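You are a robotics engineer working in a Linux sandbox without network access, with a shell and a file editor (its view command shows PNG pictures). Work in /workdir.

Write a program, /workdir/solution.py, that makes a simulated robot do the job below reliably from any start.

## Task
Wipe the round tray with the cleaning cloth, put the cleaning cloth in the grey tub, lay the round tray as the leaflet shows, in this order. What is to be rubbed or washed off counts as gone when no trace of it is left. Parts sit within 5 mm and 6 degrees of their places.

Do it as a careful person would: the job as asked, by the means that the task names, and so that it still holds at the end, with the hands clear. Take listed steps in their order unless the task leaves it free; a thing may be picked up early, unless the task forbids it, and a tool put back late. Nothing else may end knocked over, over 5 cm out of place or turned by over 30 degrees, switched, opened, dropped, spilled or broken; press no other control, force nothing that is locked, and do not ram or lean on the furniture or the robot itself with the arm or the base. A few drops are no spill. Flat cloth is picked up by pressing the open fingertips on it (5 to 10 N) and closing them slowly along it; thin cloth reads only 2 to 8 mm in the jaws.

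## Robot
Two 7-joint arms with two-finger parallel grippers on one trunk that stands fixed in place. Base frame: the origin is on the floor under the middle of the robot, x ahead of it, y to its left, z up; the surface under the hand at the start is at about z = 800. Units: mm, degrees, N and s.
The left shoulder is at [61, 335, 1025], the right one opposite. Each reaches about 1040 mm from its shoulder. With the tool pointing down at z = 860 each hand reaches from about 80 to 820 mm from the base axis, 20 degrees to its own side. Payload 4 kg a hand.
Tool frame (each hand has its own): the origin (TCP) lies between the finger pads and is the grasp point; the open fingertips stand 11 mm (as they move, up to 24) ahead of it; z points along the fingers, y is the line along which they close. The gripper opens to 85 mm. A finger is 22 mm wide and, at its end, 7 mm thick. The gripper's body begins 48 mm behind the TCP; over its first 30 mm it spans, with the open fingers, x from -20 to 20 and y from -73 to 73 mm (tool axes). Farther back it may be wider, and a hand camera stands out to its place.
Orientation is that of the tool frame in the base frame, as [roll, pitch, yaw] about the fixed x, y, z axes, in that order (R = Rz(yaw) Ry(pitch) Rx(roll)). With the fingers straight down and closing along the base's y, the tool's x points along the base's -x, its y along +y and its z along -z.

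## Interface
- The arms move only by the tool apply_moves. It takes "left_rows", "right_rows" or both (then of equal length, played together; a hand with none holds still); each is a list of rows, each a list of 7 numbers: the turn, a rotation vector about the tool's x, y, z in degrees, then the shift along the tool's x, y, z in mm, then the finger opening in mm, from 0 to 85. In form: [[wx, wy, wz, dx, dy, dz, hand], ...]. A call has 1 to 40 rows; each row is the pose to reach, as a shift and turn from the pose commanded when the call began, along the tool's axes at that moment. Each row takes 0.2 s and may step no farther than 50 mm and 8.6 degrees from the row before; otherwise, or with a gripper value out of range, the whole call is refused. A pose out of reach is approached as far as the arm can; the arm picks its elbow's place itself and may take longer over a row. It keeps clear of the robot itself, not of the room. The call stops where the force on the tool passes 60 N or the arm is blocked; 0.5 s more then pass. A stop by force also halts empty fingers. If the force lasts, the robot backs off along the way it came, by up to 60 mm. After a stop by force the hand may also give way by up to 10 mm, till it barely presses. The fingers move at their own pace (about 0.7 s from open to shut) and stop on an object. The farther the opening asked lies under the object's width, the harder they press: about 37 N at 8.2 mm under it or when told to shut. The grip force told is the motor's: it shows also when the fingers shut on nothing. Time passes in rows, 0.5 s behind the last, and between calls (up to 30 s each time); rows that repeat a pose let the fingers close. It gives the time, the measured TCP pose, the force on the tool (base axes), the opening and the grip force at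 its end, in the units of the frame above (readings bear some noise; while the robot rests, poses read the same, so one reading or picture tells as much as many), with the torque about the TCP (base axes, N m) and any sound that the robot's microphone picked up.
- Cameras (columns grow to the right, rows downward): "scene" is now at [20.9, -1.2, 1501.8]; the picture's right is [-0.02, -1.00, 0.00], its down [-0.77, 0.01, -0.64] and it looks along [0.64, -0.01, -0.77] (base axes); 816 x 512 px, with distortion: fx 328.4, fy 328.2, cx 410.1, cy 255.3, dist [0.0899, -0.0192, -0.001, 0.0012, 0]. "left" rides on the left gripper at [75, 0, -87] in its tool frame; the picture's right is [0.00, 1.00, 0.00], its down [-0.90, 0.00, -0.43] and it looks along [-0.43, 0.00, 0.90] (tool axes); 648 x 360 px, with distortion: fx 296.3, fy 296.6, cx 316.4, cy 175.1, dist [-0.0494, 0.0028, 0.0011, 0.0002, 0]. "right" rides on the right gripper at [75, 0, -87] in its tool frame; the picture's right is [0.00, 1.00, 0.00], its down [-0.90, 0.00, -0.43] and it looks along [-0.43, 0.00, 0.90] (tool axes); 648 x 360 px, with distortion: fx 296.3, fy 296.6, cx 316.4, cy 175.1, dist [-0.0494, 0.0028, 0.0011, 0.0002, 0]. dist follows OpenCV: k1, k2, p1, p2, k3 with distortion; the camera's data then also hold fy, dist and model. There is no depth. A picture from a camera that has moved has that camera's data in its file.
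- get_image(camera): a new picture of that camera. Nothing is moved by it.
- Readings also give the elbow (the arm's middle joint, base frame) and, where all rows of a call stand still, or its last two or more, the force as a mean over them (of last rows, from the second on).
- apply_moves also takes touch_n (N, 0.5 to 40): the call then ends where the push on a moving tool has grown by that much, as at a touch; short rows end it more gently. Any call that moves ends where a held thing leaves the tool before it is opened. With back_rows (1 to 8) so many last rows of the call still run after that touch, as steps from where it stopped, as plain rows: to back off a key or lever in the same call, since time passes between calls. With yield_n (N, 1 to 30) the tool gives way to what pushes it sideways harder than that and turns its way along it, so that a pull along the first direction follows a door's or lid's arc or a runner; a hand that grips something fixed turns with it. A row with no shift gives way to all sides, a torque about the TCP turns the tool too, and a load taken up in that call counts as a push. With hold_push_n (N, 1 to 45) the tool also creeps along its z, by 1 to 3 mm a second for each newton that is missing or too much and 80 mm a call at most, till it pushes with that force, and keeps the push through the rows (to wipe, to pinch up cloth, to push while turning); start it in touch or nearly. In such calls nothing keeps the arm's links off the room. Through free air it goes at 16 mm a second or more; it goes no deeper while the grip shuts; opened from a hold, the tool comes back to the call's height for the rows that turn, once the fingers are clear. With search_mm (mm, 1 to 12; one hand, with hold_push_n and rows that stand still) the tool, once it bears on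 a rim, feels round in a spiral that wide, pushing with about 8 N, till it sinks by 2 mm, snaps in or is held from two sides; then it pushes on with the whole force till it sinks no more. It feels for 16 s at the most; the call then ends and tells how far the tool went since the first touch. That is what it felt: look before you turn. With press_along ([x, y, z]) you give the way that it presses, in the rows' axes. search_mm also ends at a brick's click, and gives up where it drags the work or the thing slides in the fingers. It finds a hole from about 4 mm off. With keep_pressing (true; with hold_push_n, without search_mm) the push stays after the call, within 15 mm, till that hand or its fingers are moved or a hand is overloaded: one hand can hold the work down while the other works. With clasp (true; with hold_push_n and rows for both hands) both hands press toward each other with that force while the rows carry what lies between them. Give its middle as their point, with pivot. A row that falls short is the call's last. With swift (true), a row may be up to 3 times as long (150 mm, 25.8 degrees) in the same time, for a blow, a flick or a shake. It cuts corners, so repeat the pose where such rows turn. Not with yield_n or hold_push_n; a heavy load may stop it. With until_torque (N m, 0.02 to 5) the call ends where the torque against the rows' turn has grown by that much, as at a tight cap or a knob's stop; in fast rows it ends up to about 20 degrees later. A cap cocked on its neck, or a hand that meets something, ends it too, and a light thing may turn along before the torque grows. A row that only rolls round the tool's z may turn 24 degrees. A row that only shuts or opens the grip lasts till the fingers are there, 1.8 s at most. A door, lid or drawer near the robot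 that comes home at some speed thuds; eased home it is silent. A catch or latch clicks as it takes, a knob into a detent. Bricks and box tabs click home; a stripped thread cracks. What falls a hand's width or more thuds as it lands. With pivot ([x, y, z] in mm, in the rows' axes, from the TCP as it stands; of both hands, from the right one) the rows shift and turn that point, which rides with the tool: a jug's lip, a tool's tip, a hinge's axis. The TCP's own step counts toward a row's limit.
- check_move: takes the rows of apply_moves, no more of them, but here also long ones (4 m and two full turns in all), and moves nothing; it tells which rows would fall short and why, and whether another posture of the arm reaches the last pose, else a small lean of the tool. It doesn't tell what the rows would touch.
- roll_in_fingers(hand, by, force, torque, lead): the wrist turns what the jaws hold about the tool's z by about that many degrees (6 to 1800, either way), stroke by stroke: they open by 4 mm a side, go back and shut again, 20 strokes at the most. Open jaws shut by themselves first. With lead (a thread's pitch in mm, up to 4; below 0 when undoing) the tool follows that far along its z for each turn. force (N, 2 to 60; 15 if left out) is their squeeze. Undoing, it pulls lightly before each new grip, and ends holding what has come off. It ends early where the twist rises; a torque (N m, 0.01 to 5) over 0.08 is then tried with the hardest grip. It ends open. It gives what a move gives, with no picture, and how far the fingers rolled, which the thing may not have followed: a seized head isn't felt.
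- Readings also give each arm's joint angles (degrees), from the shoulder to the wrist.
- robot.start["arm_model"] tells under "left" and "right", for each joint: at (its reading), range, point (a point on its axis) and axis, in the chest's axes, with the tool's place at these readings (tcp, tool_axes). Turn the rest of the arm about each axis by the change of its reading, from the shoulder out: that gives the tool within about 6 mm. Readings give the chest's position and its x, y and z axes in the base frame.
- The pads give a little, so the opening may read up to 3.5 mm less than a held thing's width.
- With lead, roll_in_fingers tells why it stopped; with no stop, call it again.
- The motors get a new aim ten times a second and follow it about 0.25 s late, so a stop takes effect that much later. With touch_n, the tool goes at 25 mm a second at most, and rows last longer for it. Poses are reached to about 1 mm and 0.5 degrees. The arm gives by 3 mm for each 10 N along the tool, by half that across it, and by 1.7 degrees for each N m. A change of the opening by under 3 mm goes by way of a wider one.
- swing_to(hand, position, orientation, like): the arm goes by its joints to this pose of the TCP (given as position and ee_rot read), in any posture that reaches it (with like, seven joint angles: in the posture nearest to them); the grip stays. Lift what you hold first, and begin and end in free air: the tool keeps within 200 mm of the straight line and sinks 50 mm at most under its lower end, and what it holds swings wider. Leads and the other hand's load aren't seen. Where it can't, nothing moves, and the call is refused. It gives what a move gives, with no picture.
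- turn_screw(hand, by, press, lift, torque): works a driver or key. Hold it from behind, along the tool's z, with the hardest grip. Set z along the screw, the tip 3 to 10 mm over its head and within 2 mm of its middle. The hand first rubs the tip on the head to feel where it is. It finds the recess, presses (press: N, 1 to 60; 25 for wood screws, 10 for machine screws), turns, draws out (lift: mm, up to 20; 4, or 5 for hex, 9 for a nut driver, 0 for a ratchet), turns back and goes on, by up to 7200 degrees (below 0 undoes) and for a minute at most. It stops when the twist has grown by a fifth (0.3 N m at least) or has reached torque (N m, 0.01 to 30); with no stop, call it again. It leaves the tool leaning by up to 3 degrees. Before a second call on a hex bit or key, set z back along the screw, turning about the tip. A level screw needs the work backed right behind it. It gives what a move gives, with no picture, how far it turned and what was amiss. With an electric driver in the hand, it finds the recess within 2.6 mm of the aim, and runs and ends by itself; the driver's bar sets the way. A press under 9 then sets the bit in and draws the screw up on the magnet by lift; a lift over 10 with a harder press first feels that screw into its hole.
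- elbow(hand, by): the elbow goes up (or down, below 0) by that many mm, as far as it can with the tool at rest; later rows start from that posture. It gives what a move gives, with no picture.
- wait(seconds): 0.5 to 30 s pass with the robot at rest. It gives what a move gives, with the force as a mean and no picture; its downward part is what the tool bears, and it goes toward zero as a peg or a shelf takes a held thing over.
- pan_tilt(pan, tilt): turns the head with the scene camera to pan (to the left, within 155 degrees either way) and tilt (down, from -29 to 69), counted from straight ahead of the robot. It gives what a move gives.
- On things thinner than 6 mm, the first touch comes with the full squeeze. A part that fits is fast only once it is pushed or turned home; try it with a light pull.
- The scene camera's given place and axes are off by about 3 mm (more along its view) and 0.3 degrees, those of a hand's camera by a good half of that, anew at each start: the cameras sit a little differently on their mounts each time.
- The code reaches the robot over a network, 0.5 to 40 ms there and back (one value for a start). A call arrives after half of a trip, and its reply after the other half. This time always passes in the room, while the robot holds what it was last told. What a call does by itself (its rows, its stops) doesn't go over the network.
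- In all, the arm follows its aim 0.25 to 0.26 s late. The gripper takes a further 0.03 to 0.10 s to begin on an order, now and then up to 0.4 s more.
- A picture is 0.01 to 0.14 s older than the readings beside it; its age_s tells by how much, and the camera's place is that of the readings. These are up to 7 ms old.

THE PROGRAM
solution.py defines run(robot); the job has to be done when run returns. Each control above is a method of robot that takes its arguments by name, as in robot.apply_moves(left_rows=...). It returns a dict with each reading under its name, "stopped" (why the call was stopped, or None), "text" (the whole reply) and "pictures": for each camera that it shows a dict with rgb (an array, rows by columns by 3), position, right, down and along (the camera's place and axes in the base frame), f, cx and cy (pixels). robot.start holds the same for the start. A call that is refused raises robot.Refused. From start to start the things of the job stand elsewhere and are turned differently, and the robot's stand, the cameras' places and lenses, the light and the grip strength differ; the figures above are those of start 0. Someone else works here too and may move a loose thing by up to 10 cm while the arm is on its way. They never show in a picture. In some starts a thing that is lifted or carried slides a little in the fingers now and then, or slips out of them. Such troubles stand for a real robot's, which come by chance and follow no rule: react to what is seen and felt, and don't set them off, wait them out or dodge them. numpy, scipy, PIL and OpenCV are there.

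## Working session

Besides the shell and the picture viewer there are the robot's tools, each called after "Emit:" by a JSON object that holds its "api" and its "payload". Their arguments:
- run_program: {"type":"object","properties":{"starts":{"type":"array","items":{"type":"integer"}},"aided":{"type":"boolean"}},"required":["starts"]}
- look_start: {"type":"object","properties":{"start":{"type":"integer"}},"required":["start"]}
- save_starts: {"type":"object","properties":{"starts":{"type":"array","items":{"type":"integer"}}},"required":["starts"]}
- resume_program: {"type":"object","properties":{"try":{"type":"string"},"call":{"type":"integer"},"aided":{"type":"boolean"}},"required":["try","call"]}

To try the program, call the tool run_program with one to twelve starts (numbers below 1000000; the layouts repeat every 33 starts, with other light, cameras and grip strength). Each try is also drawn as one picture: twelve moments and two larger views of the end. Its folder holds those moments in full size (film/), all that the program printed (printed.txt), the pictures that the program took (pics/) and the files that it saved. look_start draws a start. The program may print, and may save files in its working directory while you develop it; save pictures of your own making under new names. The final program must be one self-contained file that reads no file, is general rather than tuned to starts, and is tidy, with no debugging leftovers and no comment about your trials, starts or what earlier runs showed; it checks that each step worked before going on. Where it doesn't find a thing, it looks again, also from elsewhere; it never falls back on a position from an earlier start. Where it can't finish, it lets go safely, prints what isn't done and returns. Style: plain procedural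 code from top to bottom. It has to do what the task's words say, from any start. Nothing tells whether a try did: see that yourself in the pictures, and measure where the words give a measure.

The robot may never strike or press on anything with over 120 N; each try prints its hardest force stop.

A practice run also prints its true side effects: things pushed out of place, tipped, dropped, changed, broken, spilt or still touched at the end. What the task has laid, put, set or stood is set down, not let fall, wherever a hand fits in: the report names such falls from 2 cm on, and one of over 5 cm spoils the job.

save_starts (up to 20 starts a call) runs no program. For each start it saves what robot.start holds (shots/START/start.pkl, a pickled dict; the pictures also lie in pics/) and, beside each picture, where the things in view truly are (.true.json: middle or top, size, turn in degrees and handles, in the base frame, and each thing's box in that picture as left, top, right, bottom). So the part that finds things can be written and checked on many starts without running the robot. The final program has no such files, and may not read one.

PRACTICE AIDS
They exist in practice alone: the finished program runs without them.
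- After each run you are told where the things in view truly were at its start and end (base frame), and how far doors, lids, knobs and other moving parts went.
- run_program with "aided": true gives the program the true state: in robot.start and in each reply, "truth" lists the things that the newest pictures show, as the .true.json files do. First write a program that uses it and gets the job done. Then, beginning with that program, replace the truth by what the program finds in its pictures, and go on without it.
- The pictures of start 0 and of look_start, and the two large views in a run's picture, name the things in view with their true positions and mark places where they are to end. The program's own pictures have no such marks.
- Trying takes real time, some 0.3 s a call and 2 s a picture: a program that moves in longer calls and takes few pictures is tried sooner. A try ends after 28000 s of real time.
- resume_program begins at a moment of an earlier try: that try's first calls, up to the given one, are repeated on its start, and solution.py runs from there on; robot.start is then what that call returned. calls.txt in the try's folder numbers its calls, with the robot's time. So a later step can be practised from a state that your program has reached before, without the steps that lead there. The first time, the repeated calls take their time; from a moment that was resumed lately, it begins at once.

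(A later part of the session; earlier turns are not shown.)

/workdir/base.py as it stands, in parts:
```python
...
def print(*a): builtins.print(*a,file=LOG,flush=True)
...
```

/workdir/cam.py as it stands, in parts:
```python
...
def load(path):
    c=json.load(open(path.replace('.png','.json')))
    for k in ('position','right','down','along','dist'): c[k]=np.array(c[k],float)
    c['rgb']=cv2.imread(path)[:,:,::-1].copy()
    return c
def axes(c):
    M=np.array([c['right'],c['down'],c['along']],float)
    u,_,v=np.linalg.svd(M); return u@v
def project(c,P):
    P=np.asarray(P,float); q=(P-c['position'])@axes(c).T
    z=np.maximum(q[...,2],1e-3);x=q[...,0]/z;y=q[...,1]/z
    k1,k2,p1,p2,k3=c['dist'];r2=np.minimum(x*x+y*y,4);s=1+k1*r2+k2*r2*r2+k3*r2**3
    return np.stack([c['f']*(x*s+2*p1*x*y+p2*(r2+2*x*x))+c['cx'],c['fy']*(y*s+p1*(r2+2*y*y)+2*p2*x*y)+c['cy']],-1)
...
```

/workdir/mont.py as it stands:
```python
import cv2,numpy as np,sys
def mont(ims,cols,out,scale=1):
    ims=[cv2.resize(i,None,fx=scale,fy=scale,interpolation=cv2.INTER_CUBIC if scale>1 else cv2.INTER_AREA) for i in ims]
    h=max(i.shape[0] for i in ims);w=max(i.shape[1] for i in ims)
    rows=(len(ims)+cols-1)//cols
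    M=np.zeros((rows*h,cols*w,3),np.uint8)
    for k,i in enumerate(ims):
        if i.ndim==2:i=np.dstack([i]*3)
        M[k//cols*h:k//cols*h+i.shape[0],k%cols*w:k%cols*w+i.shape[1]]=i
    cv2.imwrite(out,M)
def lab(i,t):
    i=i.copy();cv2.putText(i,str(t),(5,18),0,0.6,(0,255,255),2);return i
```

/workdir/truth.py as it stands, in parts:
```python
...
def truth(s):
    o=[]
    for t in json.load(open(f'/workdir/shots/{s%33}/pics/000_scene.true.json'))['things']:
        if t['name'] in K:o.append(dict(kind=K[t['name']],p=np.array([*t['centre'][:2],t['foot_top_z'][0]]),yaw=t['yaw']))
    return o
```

View /workdir/v/a.png

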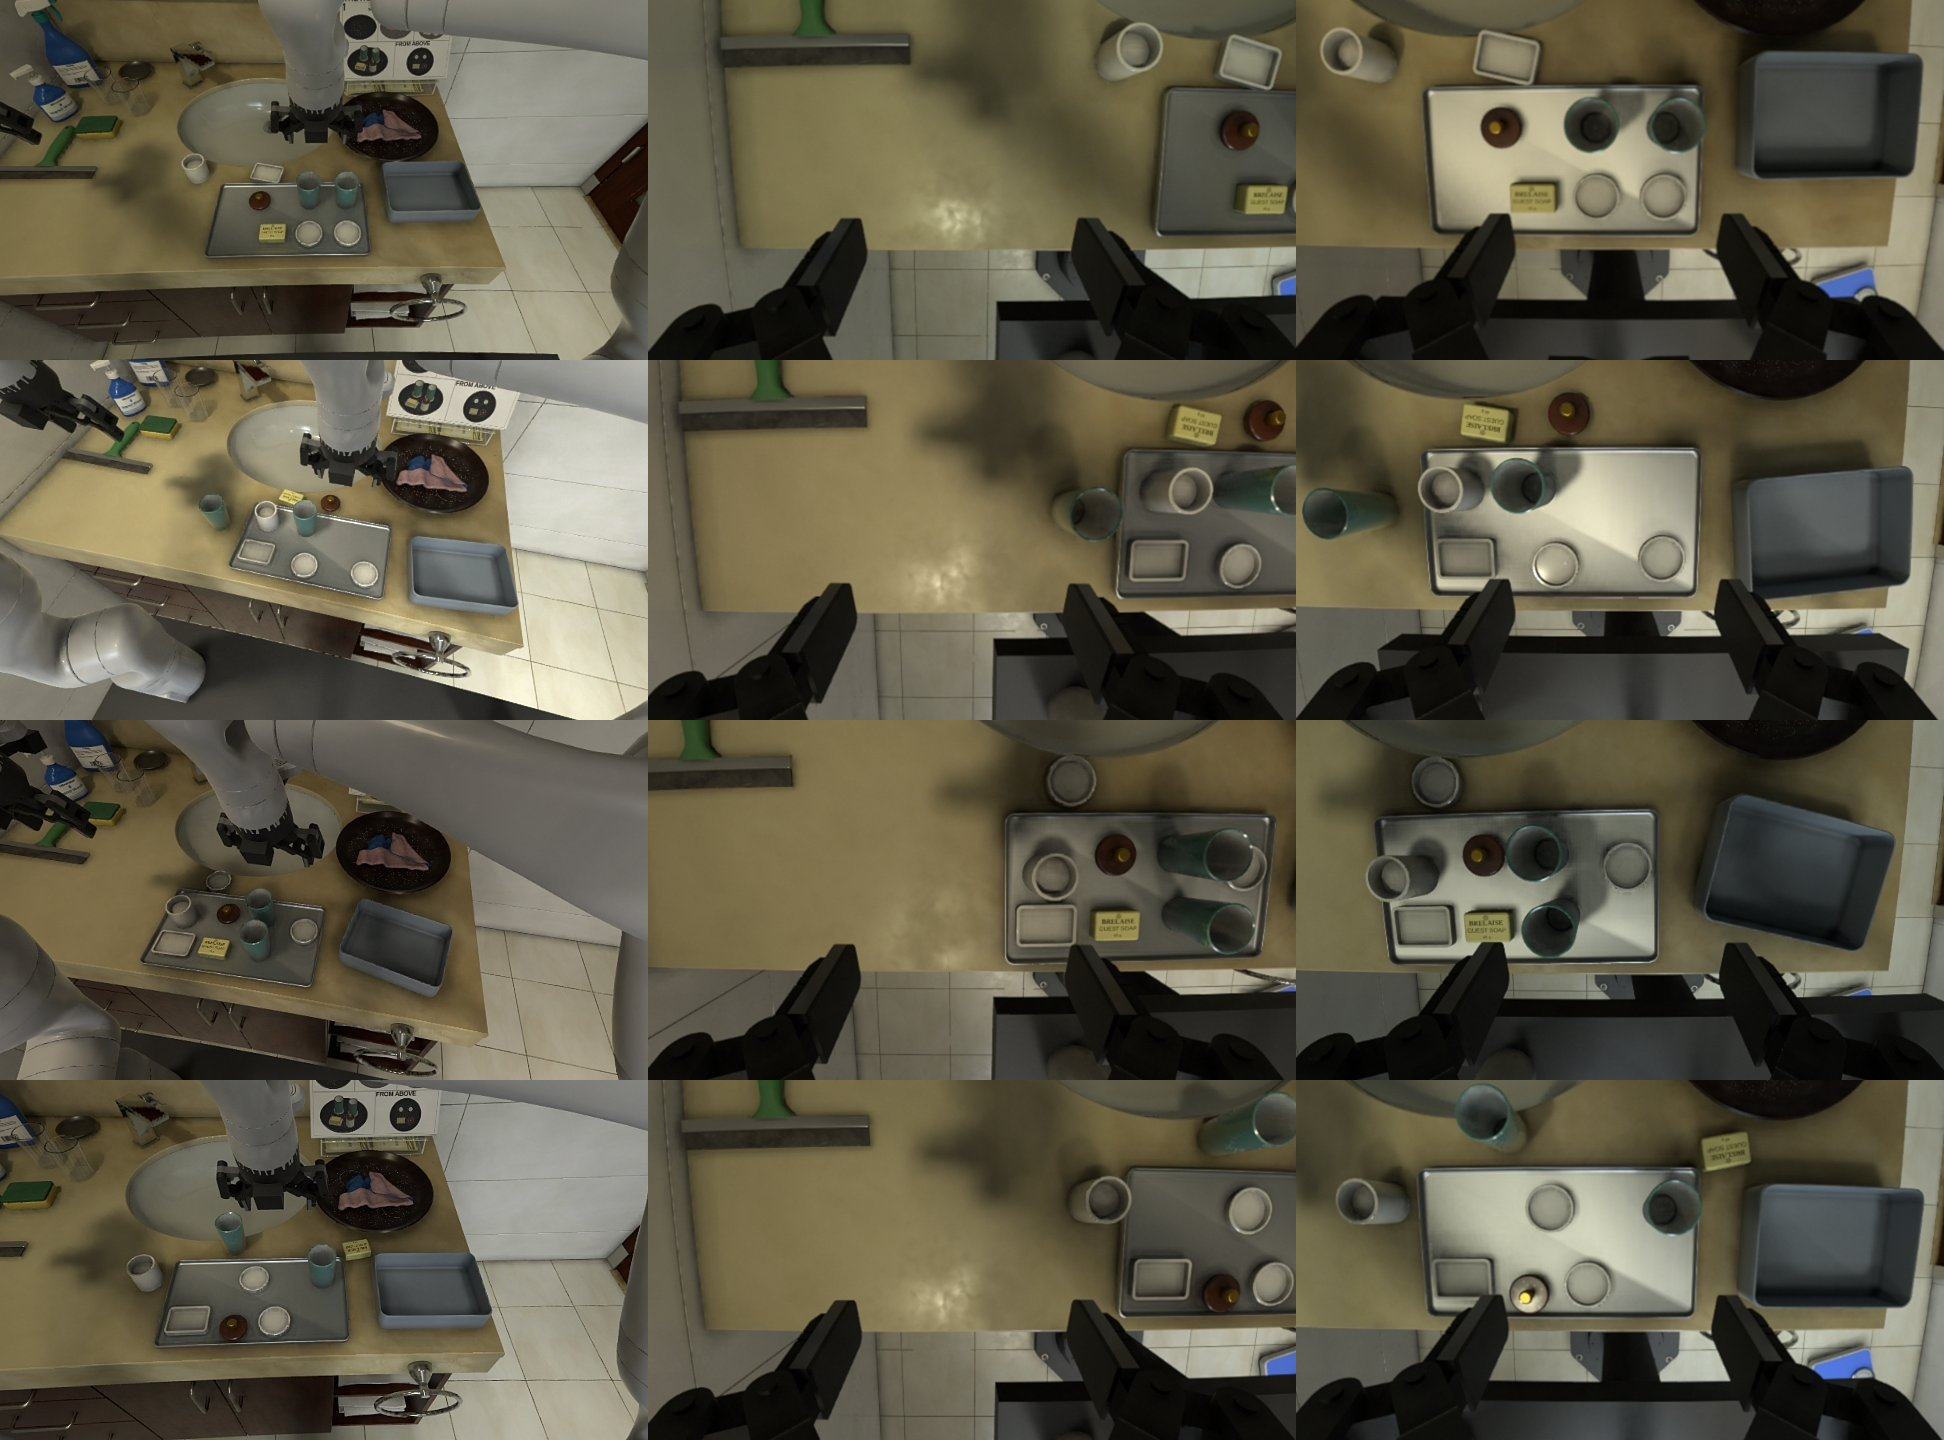

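```bash
cd /workdir; cat > geo.py <<'E'
from cam import *
from mont import *
import glob
from scipy.optimize import minimize
f=sorted(glob.glob('runs/009_start24/pics/*right.png'))[2:27]
C=[load(x) for x in f]
for c in C:c['L']=np.log(c['rgb'].astype(np.float32)+20);c['p0']=c['position'].copy()
def loop(a,b,r,n=90):
    t=np.linspace(0,2*np.pi,n,endpoint=False)+.01;N=np.c_[np.cos(t),np.sin(t)]
    if a==r:return N*r,N
    P=[];M=[]
    for s in np.linspace(-1,1,16):
        for k in(-1,1):P+=[(s*(a-r),k*b),(k*a,s*(b-r))];M+=[(0,k),(k,0)]
    return np.array(P),np.array(M,float)
def resp(c,o,P,N,z,w,yaw=0):
    R=np.array([[np.cos(yaw),-np.sin(yaw)],[np.sin(yaw),np.cos(yaw)]]);P=P@R.T;N=N@R.T
    v=[]
    for s in(-.4,.4):
        m=project(c,np.c_[P+s*N+o[:2],np.full(len(P),o[2]+z)]).astype(np.float32)
        from scipy.ndimage import map_coordinates as mc
        v.append(mc(c['L']@np.array(w,np.float32) if 0 else c.setdefault(tuple(w),c['L']@np.array(w,np.float32)),[m[:,1],m[:,0]],order=1))
    return np.tanh((v[0]-v[1])/.15).mean()
L=(.33,.33,.33);T=(-1.5,1,.5);Y=(.5,.5,-1);Rd=(1.5,-1.5,0)
def setoff(t):
    for c in C:c['position']=c['p0']+t@axes(c)
o=np.array([339,-20,804.])
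def cost(x):
    setoff(x[:3]);return -sum(resp(c,o+[x[3],x[4],0],*loop(r,r,r),x[7],L)*sg for c in C[:5] for r,sg in((x[5],1),(x[6],-1)))
r=minimize(cost,[0,0,0,0,0,31.3,28,11.5],method='Powell',options=dict(xtol=.02));print(r.x,r.fun);t=r.x[:3];t[2]=0;setoff(t)
def fitl(name,cs,o,a,b,rr,z,w,yaw=0):
    def cost(x):return -np.mean([resp(c,np.array(o)+[x[0],x[1],0],*loop(a+x[2],b+x[2] if a==rr else b+x[4],rr+x[2] if a==rr else rr),z+x[3],w,yaw) for c in cs])
    r=minimize(cost,np.zeros(5),method='Nelder-Mead',options=dict(initial_simplex=np.r_[np.zeros((1,5)),np.eye(5)*.8],xatol=.02,fatol=1e-3))
    x=r.x;print(name,'off',x[:2].round(1),'a %.2f b %.2f z %.1f score %.2f'%(a+x[2],b+x[4],z+x[3],-r.fun))
n=lambda w:tuple(-np.array(w))
fitl('coaster o',C[:5],o,31.3,31.3,31.3,11,L);fitl('coaster i',C[:5],o,28,28,28,11,n(L))
o=[455,-124,804];fitl('beaker o',C[5:10],o,29,29,29,88,T);fitl('beaker i',C[5:10],o,26.5,26.5,26.5,88,n(T));fitl('beaker floor',C[5:8],o,20,20,20,5,n(L))
o=[339,63,804];fitl('soap',C[10:15],o,30,20,3,20,Y,np.pi/2);fitl('soapL',C[10:15],o,30,20,3,20,L,np.pi/2)
o=[530,-30,800];fitl('lid',C[15:20],o,26.5,26.5,26.5,10,Rd);fitl('lidL',C[15:20],o,26.5,26.5,26.5,10,n(L));fitl('knob',C[15:20],o,7.5,7.5,7.5,30,Y);fitl('knobL',C[15:20],o,7.5,7.5,7.5,30,L)
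o=[339,155,804];fitl('dish o',C[20:25],o,40,28,7,13,L,np.pi/2);fitl('dish i',C[20:25],o,36,24,4,13,n(L),np.pi/2)
E
python3 geo.py
```

```text
[ 0.47942087  0.5604169  -0.80321357  0.34410497 -0.54246386 31.02691682
 28.07298621 10.51418762] -7.935177
coaster o off [ 0.2 -0.6] a 30.99 b 31.99 z 10.0 score 0.84
coaster i off [ 0.6 -0.4] a 27.87 b 28.52 z 11.1 score 0.77
beaker o off [ 0.6 -0.5] a 28.74 b 29.68 z 88.2 score 0.83
beaker i off [ 0.3 -0.4] a 25.79 b 27.26 z 88.6 score 0.74
beaker floor off [ 0.7 -0.2] a 20.98 b 19.72 z 5.0 score 0.98
soap off [ 0.4 -0.5] a 30.27 b 20.48 z 17.8 score 0.56
soapL off [0.2 1.4] a 30.98 b 19.33 z 19.6 score 0.59
lid off [ 0.2 -0. ] a 26.72 b 26.52 z 11.0 score 0.67
lidL off [ 0.3 -0. ] a 27.30 b 26.13 z 10.2 score 0.76
knob off [-0.  0.] a 8.09 b 8.81 z 29.2 score 0.89
knobL off [-0.2  0.4] a 6.95 b 8.30 z 30.4 score 0.89
dish o off [ 0.5 -0.5] a 39.94 b 28.05 z 12.7 score 0.97
dish i off [ 0.5 -0.4] a 35.94 b 23.82 z 12.2 score 0.91
```

```bash
cd /workdir && ls && cat cam.py mont.py truth.py base.py && cat e4.py
```

```text
base.py
cam.py
e1.py
e2.py
e3.py
e4.py
geo.py
leaf.py
lib0.py
mont.py
pics
runs
shots
solution.py
start0
truth.py
v
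import numpy as np, cv2, json, pickle
def load(path):
    c=json.load(open(path.replace('.png','.json')))
    for k in ('position','right','down','along','dist'): c[k]=np.array(c[k],float)
    c['rgb']=cv2.imread(path)[:,:,::-1].copy()
    return c
def axes(c):
    M=np.array([c['right'],c['down'],c['along']],float)
    u,_,v=np.linalg.svd(M); return u@v
def project(c,P):
    P=np.asarray(P,float); q=(P-c['position'])@axes(c).T
    z=np.maximum(q[...,2],1e-3);x=q[...,0]/z;y=q[...,1]/z
    k1,k2,p1,p2,k3=c['dist'];r2=np.minimum(x*x+y*y,4);s=1+k1*r2+k2*r2*r2+k3*r2**3
    return np.stack([c['f']*(x*s+2*p1*x*y+p2*(r2+2*x*x))+c['cx'],c['fy']*(y*s+p1*(r2+2*y*y)+2*p2*x*y)+c['cy']],-1)
def rays(c,uv):
    uv=np.asarray(uv,float);K=np.array([[c['f'],0,c['cx']],[0,c['fy'],c['cy']],[0,0,1]])
    n=cv2.undistortPointsIter(uv.reshape(-1,1,2),K,np.array(c['dist'],float),None,None,(3,30,1e-6)).reshape(-1,2)
    d=np.c_[n,np.ones(len(n))]@axes(c)
    return (d/np.linalg.norm(d,axis=1,keepdims=True)).reshape(uv.shape[:-1]+(3,))
def on_z(c,uv,z):
    d=rays(c,uv);return c['position']+d*((z-c['position'][2])/d[...,2:3])
def tri(obs):
    A=np.zeros((3,3));b=np.zeros(3)
    for c,uv in obs:
        d=rays(c,uv);M=np.eye(3)-np.outer(d,d);A+=M;b+=M@c['position']
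    return np.linalg.solve(A,b)
def rect(c,o,ex,ey,w,h,res,interp=cv2.INTER_CUBIC):
    u,v=np.meshgrid((np.arange(int(w/res))+.5)*res-w/2,(np.arange(int(h/res))+.5)*res-h/2)
    P=np.asarray(o,float)+u[...,None]*np.array(ex)+v[...,None]*np.array(ey)
    m=project(c,P).astype(np.float32)
    return cv2.remap(c['rgb'],m[...,0],m[...,1],interp)
import cv2,numpy as np,sys
def mont(ims,cols,out,scale=1):
    ims=[cv2.resize(i,None,fx=scale,fy=scale,interpolation=cv2.INTER_CUBIC if scale>1 else cv2.INTER_AREA) for i in ims]
    h=max(i.shape[0] for i in ims);w=max(i.shape[1] for i in ims)
    rows=(len(ims)+cols-1)//cols
    M=np.zeros((rows*h,cols*w,3),np.uint8)
    for k,i in enumerate(ims):
        if i.ndim==2:i=np.dstack([i]*3)
        M[k//cols*h:k//cols*h+i.shape[0],k%cols*w:k%cols*w+i.shape[1]]=i
    cv2.imwrite(out,M)
def lab(i,t):
    i=i.copy();cv2.putText(i,str(t),(5,18),0,0.6,(0,255,255),2);return i
import json,numpy as np
K={'coaster':'coaster','tooth beaker':'beaker','oblong soap dish':'dish','wrapped soap':'soap','cotton pad jar':'jar','jar lid':'lid','grey tub':'tub','steel service tray':'steel','round tray':'tray'}
def truth(s):
    o=[]
    for t in json.load(open(f'/workdir/shots/{s%33}/pics/000_scene.true.json'))['things']:
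        if t['name'] in K:o.append(dict(kind=K[t['name']],p=np.array([*t['centre'][:2],t['foot_top_z'][0]]),yaw=t['yaw']))
    return o
import numpy as np, cv2, pickle
from scipy.spatial.transform import Rotation as Rot
np.set_printoptions(precision=1,suppress=True,linewidth=150)
LOG=open("log.txt","w")
import builtins
def print(*a): builtins.print(*a,file=LOG,flush=True)
S={}
KEYS=['stopped', 'text', 'time_s', 'left_position', 'left_ee_rot', 'left_ft_force', 'left_torque', 'left_width', 'left_finger_force', 'left_joint angles', 'left_elbow', 'right_position', 'right_ee_rot', 'right_ft_force', 'right_torque', 'right_width', 'right_finger_force', 'right_joint angles', 'right_elbow', "right joints allow a turn about the tool's z of","left joints allow a turn about the tool's z of", 'chest position', 'chest axes', 'head pan, tilt', 'truth', 'pictures']
CAM=np.array([75.,0,-87])
def note(r):
    for h in ('left','right'):
        if h+'_position' in r:
            S[h]=dict(p=np.array(r[h+'_position'],float),R=Rot.from_euler('xyz',r[h+'_ee_rot'],degrees=True).as_matrix(),
              w=r[h+'_width'],f=np.array(r[h+'_ft_force']),q=np.array(r[h+'_joint angles']),g=r[h+'_finger_force'],open=S.get(h,{}).get('open',85),cmd=S.get(h,{}).get('cmd'))
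    S['r']=r
    return r
def ori(head,tilt=0):
    a,t=np.radians([head,tilt]);h=np.array([np.cos(a),np.sin(a),0]);up=np.array([0,0,1.])
    z=h*np.sin(t)-up*np.cos(t);x=h*np.cos(t)+up*np.sin(t)
    return np.column_stack([x,np.cross(z,x),z])
def path(h,pts,step=45,op=None,hold=0,**kw):
    s=S[h]
    if op is not None:s['open']=op
    p0,R0=s['cmd'] or (s['p'],s['R']);rows=[];p,R=p0,R0
    for q,Q in pts:
        q=np.array(q,float);Q=R if Q is None else Q
        w=Rot.from_matrix(R.T@Q).as_rotvec()
        n=max(1,int(np.ceil(max(np.linalg.norm(q-p)/step,np.degrees(np.linalg.norm(w))/8))))
        for k in range(1,n+1):
            rows.append([*(Rot.from_matrix(R0.T@R)*Rot.from_rotvec(w*k/n)).as_rotvec(degrees=True),*(R0.T@(p+(q-p)*k/n-p0)),s['open']])
        p,R=q,Q
    rows+=[rows[-1]]*hold
    rows=[[float(v) for v in r] for r in rows]
    r=note(S['robot'].apply_moves(**{h+'_rows':rows[:40]},**kw))
    s=S[h]
    s['cmd']=None if (r['stopped'] or 'hold_push_n' in kw or 'yield_n' in kw or np.linalg.norm(s['p']-p)>8) else (p,R)
    extra=[k for k in r if k not in KEYS]
    if extra:print({k:r[k] for k in extra})
    print(h,'->',s['p'],'err',s['p']-p,'w',s['w'],'g',s['g'],'f',s['f'],'q',s['q'].round(0),r['stopped'],len(rows),'t',r['time_s'])
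    return r
def go(h,p,R=None,**kw): return path(h,[(p,R)],**kw)
def swing(h,p,R,like=None):
    try:
        kw={} if like is None else dict(like=like)
        r=note(S['robot'].swing_to(hand=h,position=list(map(float,p)),orientation=list(Rot.from_matrix(R).as_euler('xyz',degrees=True)),**kw))
        S[h]['cmd']=None
        print('swing',S[h]['p'],S[h]['q'],r['stopped'])
    except S['robot'].Refused as e: print('REF',e)
def begin(robot):
    S['robot']=robot;note(robot.start)
    T={}
    for t in robot.start.get('truth',[]):T.setdefault(t['name'],[]).append(t)
    return T
def pic(c): return S['robot'].get_image(camera=c)['pictures'][c]
def both(tl,tr):
    rows={}
    for h,(p,hd,t) in (('left',tl),('right',tr)):
        s=S[h];p0,R0=s['p'],s['R'];h0=-180 if h=='left' else 180
        rows[h+'_rows']=[[*map(float,Rot.from_matrix(R0.T@ori(h0+(hd-h0)*k/24,t*k/24)).as_rotvec(degrees=True)),*map(float,R0.T@(np.array(p)-p0)*k/24),85] for k in range(1,25)]
    note(S['robot'].apply_moves(**rows))
    for h,(p,hd,t) in (('left',tl),('right',tr)):S[h]['cmd']=(np.array(p,float),ori(hd,t));print(h,S[h]['p'],S[h]['q'])
def run(robot):
    T=begin(robot);h='right'
    c=np.array(T['round tray'][0]['centre'])
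    both(([400,520,1094],0,18),([400,-450,1094],0,18))
    pic('scene')
    R=ori(0,25);go(h,[c[0]-30,c[1],1110]-R@CAM,R,hold=1);pic(h)
    R=ori(0,18)
    go('left',[c[0]-270,520,1200]-R@CAM,R)
    go(h,[c[0]-270,c[1]+200,1200]-R@CAM,R)
    pic('scene');pic('left');pic('right')
    P=[t for n in ('coaster','tooth beaker','oblong soap dish','wrapped soap','cotton pad jar','jar lid') for t in T.get(n,[])]
    P.sort(key=lambda t:-t['centre'][1])
    for t in P:
        o=np.array(t['centre']);d=o[:2]-[61,-335]
        if np.linalg.norm(d)>790:continue
        R=ori(np.degrees(np.arctan2(d[1],d[0]))*0.7,20)
        o[2]=1040
        go(h,o-R@CAM+[*(R[:2,0]*20),0],R,hold=1);pic(h)
```

```bash
cd /workdir && cat geo.py && ls runs && ls runs/010_start0 runs/010_start0/pics && cat runs/010_start0/pics/$(ls runs/010_start0/pics | grep json | head -1)
```

```text
from cam import *
from mont import *
import glob
from scipy.optimize import minimize
f=sorted(glob.glob('runs/009_start24/pics/*right.png'))[2:27]
C=[load(x) for x in f]
for c in C:c['L']=np.log(c['rgb'].astype(np.float32)+20);c['p0']=c['position'].copy()
def loop(a,b,r,n=90):
    t=np.linspace(0,2*np.pi,n,endpoint=False)+.01;N=np.c_[np.cos(t),np.sin(t)]
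    if a==r:return N*r,N
    P=[];M=[]
    for s in np.linspace(-1,1,16):
        for k in(-1,1):P+=[(s*(a-r),k*b),(k*a,s*(b-r))];M+=[(0,k),(k,0)]
    return np.array(P),np.array(M,float)
def resp(c,o,P,N,z,w,yaw=0):
    R=np.array([[np.cos(yaw),-np.sin(yaw)],[np.sin(yaw),np.cos(yaw)]]);P=P@R.T;N=N@R.T
    v=[]
    for s in(-.4,.4):
        m=project(c,np.c_[P+s*N+o[:2],np.full(len(P),o[2]+z)]).astype(np.float32)
        from scipy.ndimage import map_coordinates as mc
        v.append(mc(c['L']@np.array(w,np.float32) if 0 else c.setdefault(tuple(w),c['L']@np.array(w,np.float32)),[m[:,1],m[:,0]],order=1))
    return np.tanh((v[0]-v[1])/.15).mean()
L=(.33,.33,.33);T=(-1.5,1,.5);Y=(.5,.5,-1);Rd=(1.5,-1.5,0)
def setoff(t):
    for c in C:c['position']=c['p0']+t@axes(c)
o=np.array([339,-20,804.])
def cost(x):
    setoff(x[:3]);return -sum(resp(c,o+[x[3],x[4],0],*loop(r,r,r),x[7],L)*sg for c in C[:5] for r,sg in((x[5],1),(x[6],-1)))
r=minimize(cost,[0,0,0,0,0,31.3,28,11.5],method='Powell',options=dict(xtol=.02));print(r.x,r.fun);t=r.x[:3];t[2]=0;setoff(t)
def fitl(name,cs,o,a,b,rr,z,w,yaw=0):
    def cost(x):return -np.mean([resp(c,np.array(o)+[x[0],x[1],0],*loop(a+x[2],b+x[2] if a==rr else b+x[4],rr+x[2] if a==rr else rr),z+x[3],w,yaw) for c in cs])
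    r=minimize(cost,np.zeros(5),method='Nelder-Mead',options=dict(initial_simplex=np.r_[np.zeros((1,5)),np.eye(5)*.8],xatol=.02,fatol=1e-3))
    x=r.x;print(name,'off',x[:2].round(1),'a %.2f b %.2f z %.1f score %.2f'%(a+x[2],b+x[4],z+x[3],-r.fun))
n=lambda w:tuple(-np.array(w))
fitl('coaster o',C[:5],o,31.3,31.3,31.3,11,L);fitl('coaster i',C[:5],o,28,28,28,11,n(L))
o=[455,-124,804];fitl('beaker o',C[5:10],o,29,29,29,88,T);fitl('beaker i',C[5:10],o,26.5,26.5,26.5,88,n(T));fitl('beaker floor',C[5:8],o,20,20,20,5,n(L))
o=[339,63,804];fitl('soap',C[10:15],o,30,20,3,20,Y,np.pi/2);fitl('soapL',C[10:15],o,30,20,3,20,L,np.pi/2)
o=[530,-30,800];fitl('lid',C[15:20],o,26.5,26.5,26.5,10,Rd);fitl('lidL',C[15:20],o,26.5,26.5,26.5,10,n(L));fitl('knob',C[15:20],o,7.5,7.5,7.5,30,Y);fitl('knobL',C[15:20],o,7.5,7.5,7.5,30,L)
o=[339,155,804];fitl('dish o',C[20:25],o,40,28,7,13,L,np.pi/2);fitl('dish i',C[20:25],o,36,24,4,13,n(L),np.pi/2)
003_start24
004_start24
005_start0
005_start24
006_start24
007_start24
008_start24
009_start24
010_start0
010_start11
010_start15
010_start19
010_start2
010_start21
010_start26
010_start27
010_start31
010_start4
010_start5
010_start9
runs/010_start0:
calls.txt
film
film.png
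log.txt
pics
printed.txt
solution.py

runs/010_start0/pics:
000_left.json
000_left.png
000_right.json
000_right.png
000_scene.json
000_scene.png
003_scene.json
003_scene.png
005_right.json
005_right.png
009_scene.json
009_scene.png
010_left.json
010_left.png
011_right.json
011_right.png
013_right.json
013_right.png
015_right.json
015_right.png
018_right.json
018_right.png
020_right.json
020_right.png
022_right.json
022_right.png
024_right.json
024_right.png
027_right.json
027_right.png
{"position": [364.6, 136.0, 1170.2], "right": [-0.0012, 1.0, -0.0001], "down": [0.9029, 0.0011, 0.4297], "along": [0.4297, 0.0004, -0.9029], "f": 296.3, "cx": 316.4, "cy": 175.1, "fy": 296.6, "dist": [-0.0494, 0.0028, 0.0011, 0.0002, 0], "model": "radial", "age_s": 0.048}
```

```bash
cd /workdir && cat > m1.py <<'E'
from cam import *
from mont import *
import glob,sys
s=sys.argv[1]
f=sorted(glob.glob(f'runs/010_start{s}/pics/*.png'))
ims=[lab(cv2.imread(x),x[-13:-4]) for x in f[3:12]]
ims=[cv2.resize(i,(648,406)) if i.shape[1]>700 else i for i in ims]
mont(ims,3,'v/m.png')
E
python m1.py 0; cat shots/0/pics/000_scene.true.json | head -c 2500
```

```text
{"time_s": 0.0, "things": [{"name": "cleaning cloth", "centre": [736.0, -196.0, 818.0], "corners": [[800.0, -221.0, 821.0], [778.0, -133.0, 809.0], [685.0, -113.0, 807.0], [697.0, -291.0, 814.0]], "top_z": 835.0, "box": [440, 200, 506, 233]}, {"name": "round tray", "centre": [742.0, -195.0, 815.0], "size": [302.0, 302.0, 30.0], "yaw": -90.0, "tilt": 0, "foot_top_z": [800.0, 830.0], "box": [419, 181, 523, 252]}, {"name": "cloth tub", "top": [495.0, -261.0, 804.0], "size": [204.0, 144.0], "yaw": -89.0}, {"name": "coaster", "centre": [389.0, 30.0, 810.0], "size": [63.0, 63.0, 12.0], "yaw": -90.0, "tilt": 0, "foot_top_z": [804.0, 815.0], "box":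 [379, 311, 406, 337]}, {"name": "tooth beaker", "centre": [481.0, 30.0, 848.0], "size": [58.0, 57.0, 88.0], "yaw": -90.0, "tilt": 0, "foot_top_z": [804.0, 892.0], "box": [380, 261, 405, 300]}, {"name": "coaster", "centre": [389.0, -60.0, 810.0], "size": [63.0, 63.0, 12.0], "yaw": -90.0, "tilt": 0, "foot_top_z": [804.0, 815.0], "box": [418, 310, 445, 337]}, {"name": "tooth beaker", "centre": [481.0, -60.0, 848.0], "size": [58.0, 57.0, 88.0], "yaw": -90.0, "tilt": 0, "foot_top_z": [804.0, 892.0], "box": [419, 261, 444, 300]}, {"name": "oblong soap dish", "centre": [571.0, 145.0, 806.0], "size": [80.0, 56.0, 13.0], "yaw": 77.0, "tilt": 0, "foot_top_z": [800.0, 813.0], "box": [334, 253, 368, 273]}, {"name": "wrapped soap", "centre": [389.0, 113.0, 815.0], "size": [60.0, 40.0, 22.0], "yaw": -90.0, "tilt": 0, "foot_top_z": [804.0, 826.0], "box": [342, 314, 370, 333]}, {"name": "cotton pad jar", "centre": [571.0, 325.0, 830.0], "size": [54.0, 54.0, 60.0], "yaw": -92.0, "tilt": 0, "foot_top_z": [800.0, 860.0], "box": [265, 243, 294, 274]}, {"name": "jar lid", "centre": [481.0, 154.0, 819.0], "size": [54.0, 54.0, 31.0], "yaw": 119.0, "tilt": 0, "foot_top_z": [804.0, 835.0], "box": [333, 281, 355, 300]}, {"name": "steel service tray", "centre": [435.0, 75.0, 807.0], "size": [370.0, 200.0, 14.0], "yaw": -90.0, "tilt": 0, "foot_top_z": [800.0, 814.0], "box": [288, 272, 455, 349]}, {"name": "grey tub", "centre": [495.0, -261.0, 827.0], "size": [210.0, 150.0, 55.0], "yaw": -89.0, "tilt": 0, "foot_top_z": [800.0, 855.0], "box": [463, 250, 565, 314]}]}
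```

View /workdir/v/m.png

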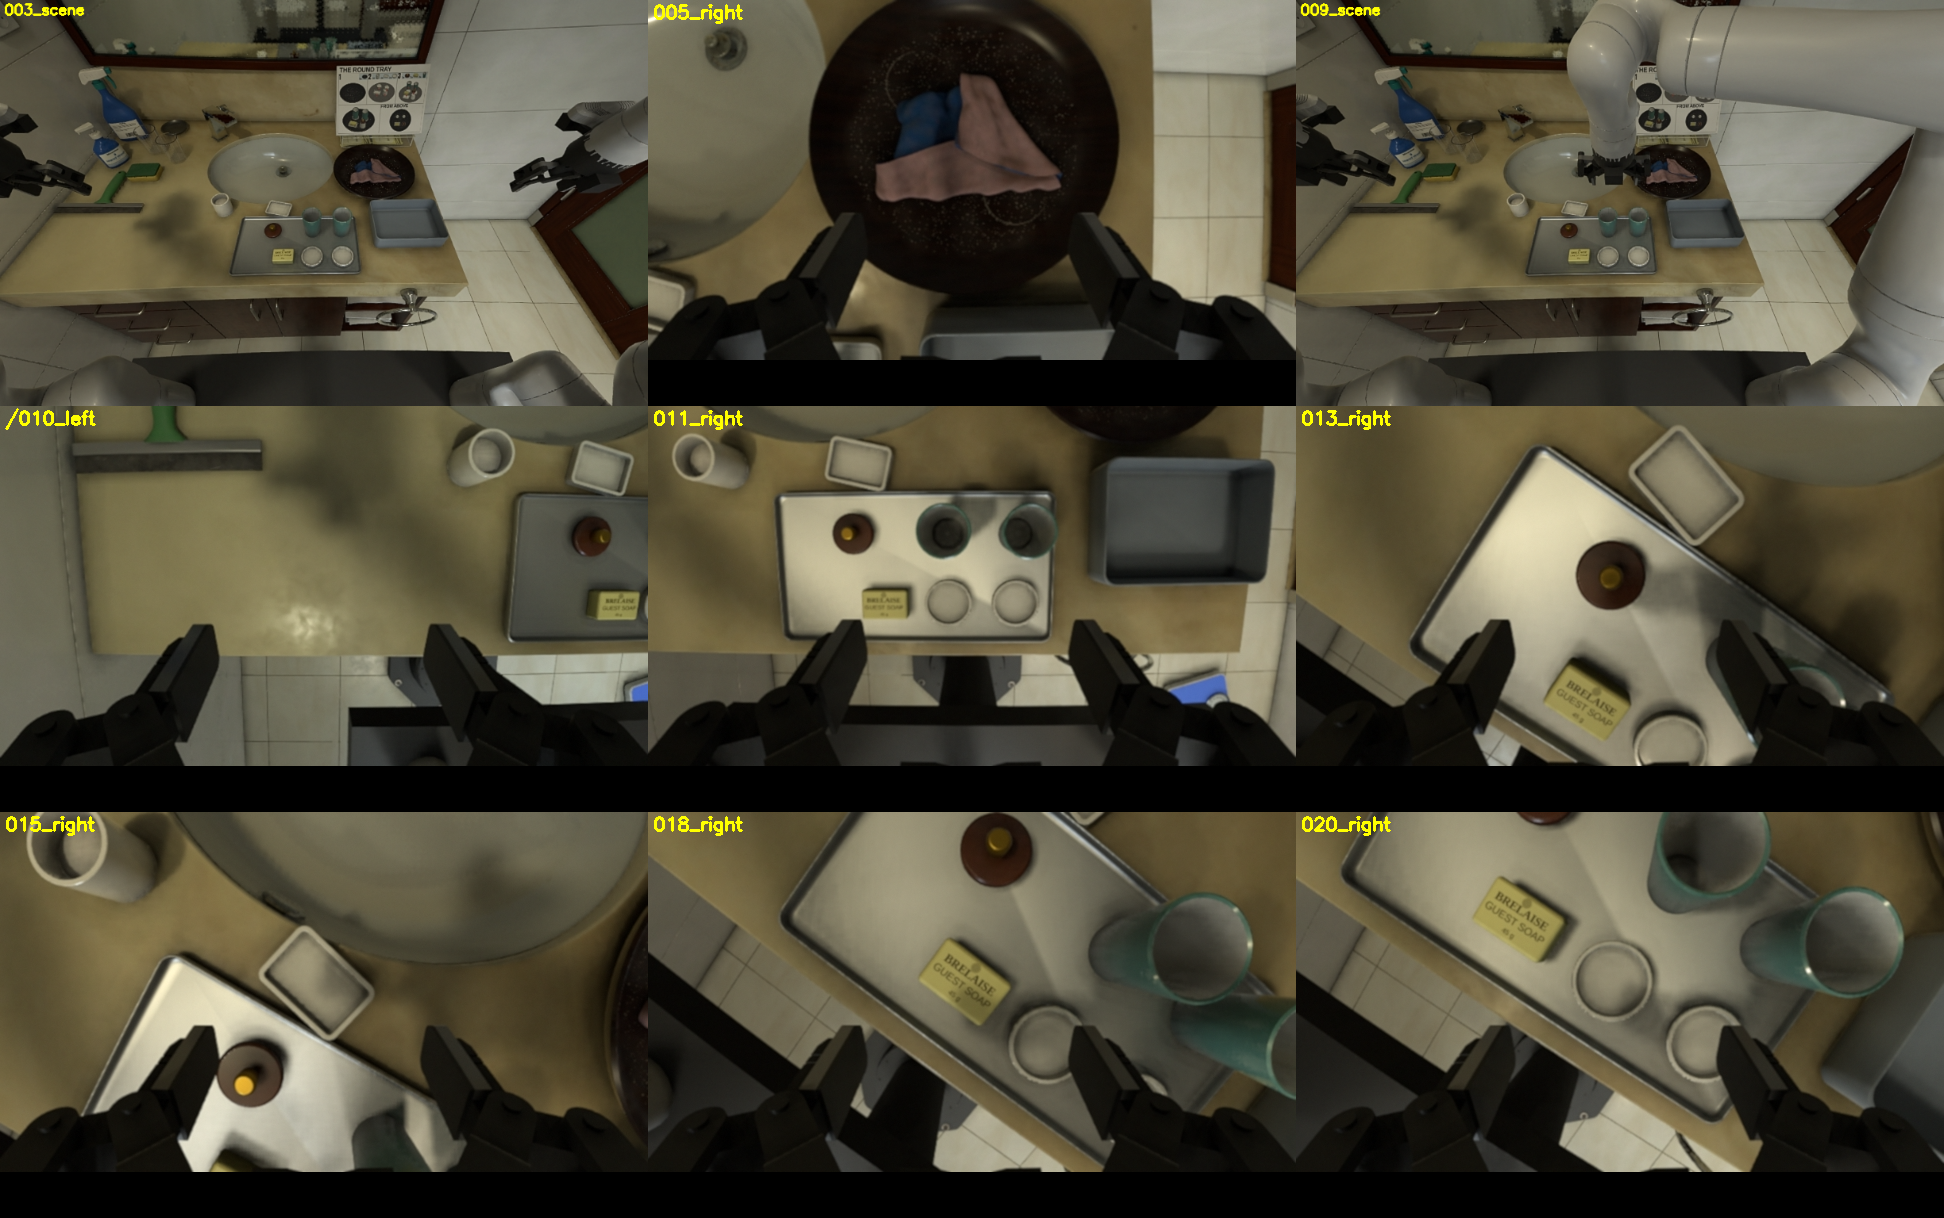

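```bash
cd /workdir && cat > lay.py <<'E'
from truth import *
import cv2
ims=[]
for s in range(33):
    im=np.full((330,520,3),255,np.uint8)
    def P(x,y):return (int(330-y*.55+0),int(330-(x-250)*.5*1.0))
    P=lambda x,y:(int(290-y*.48),int(330-(x-250)*.48))
    def box(p,yaw,a,b,col):
        c,s_=np.cos(np.radians(yaw)),np.sin(np.radians(yaw))
        q=[P(p[0]+c*u*a-s_*v*b,p[1]+s_*u*a+c*v*b) for u,v in((1,1),(1,-1),(-1,-1),(-1,1))]
        cv2.polylines(im,[np.array(q)],True,col,1,cv2.LINE_AA)
    for t in truth(s):
        k,p=t['kind'],t['p']
        if k=='tray':cv2.circle(im,P(*p[:2]),int(151*.48),(0,0,0),1,cv2.LINE_AA)
        elif k=='steel':box(p,t['yaw'],185,100,(120,120,120))
        elif k=='tub':box(p,t['yaw'],105,75,(200,100,0))
        elif k=='dish':box(p,t['yaw'],40,28,(0,0,255))
        elif k=='soap':box(p,t['yaw'],30,20,(0,180,180))
        else:
            r,col=dict(coaster=(31.5,(255,0,255)),beaker=(29,(150,150,0)),jar=(27,(0,130,0)),lid=(27,(0,0,120)))[k]
            cv2.circle(im,P(*p[:2]),int(r*.48),col,1,cv2.LINE_AA);cv2.putText(im,k[0],(P(*p[:2])[0]-4,P(*p[:2])[1]+4),0,.4,col)
    cv2.circle(im,P(61,-335),int(715*.48),(200,200,200),1);cv2.circle(im,P(61,335),int(715*.48),(200,230,200),1)
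    cv2.putText(im,str(s),(5,20),0,.7,(0,0,0),2)
    ims.append(im)
from mont import mont
mont(ims[:16],4,'v/l1.png');mont(ims[16:],4,'v/l2.png')
E
python lay.py
```

```text
(no output)
```

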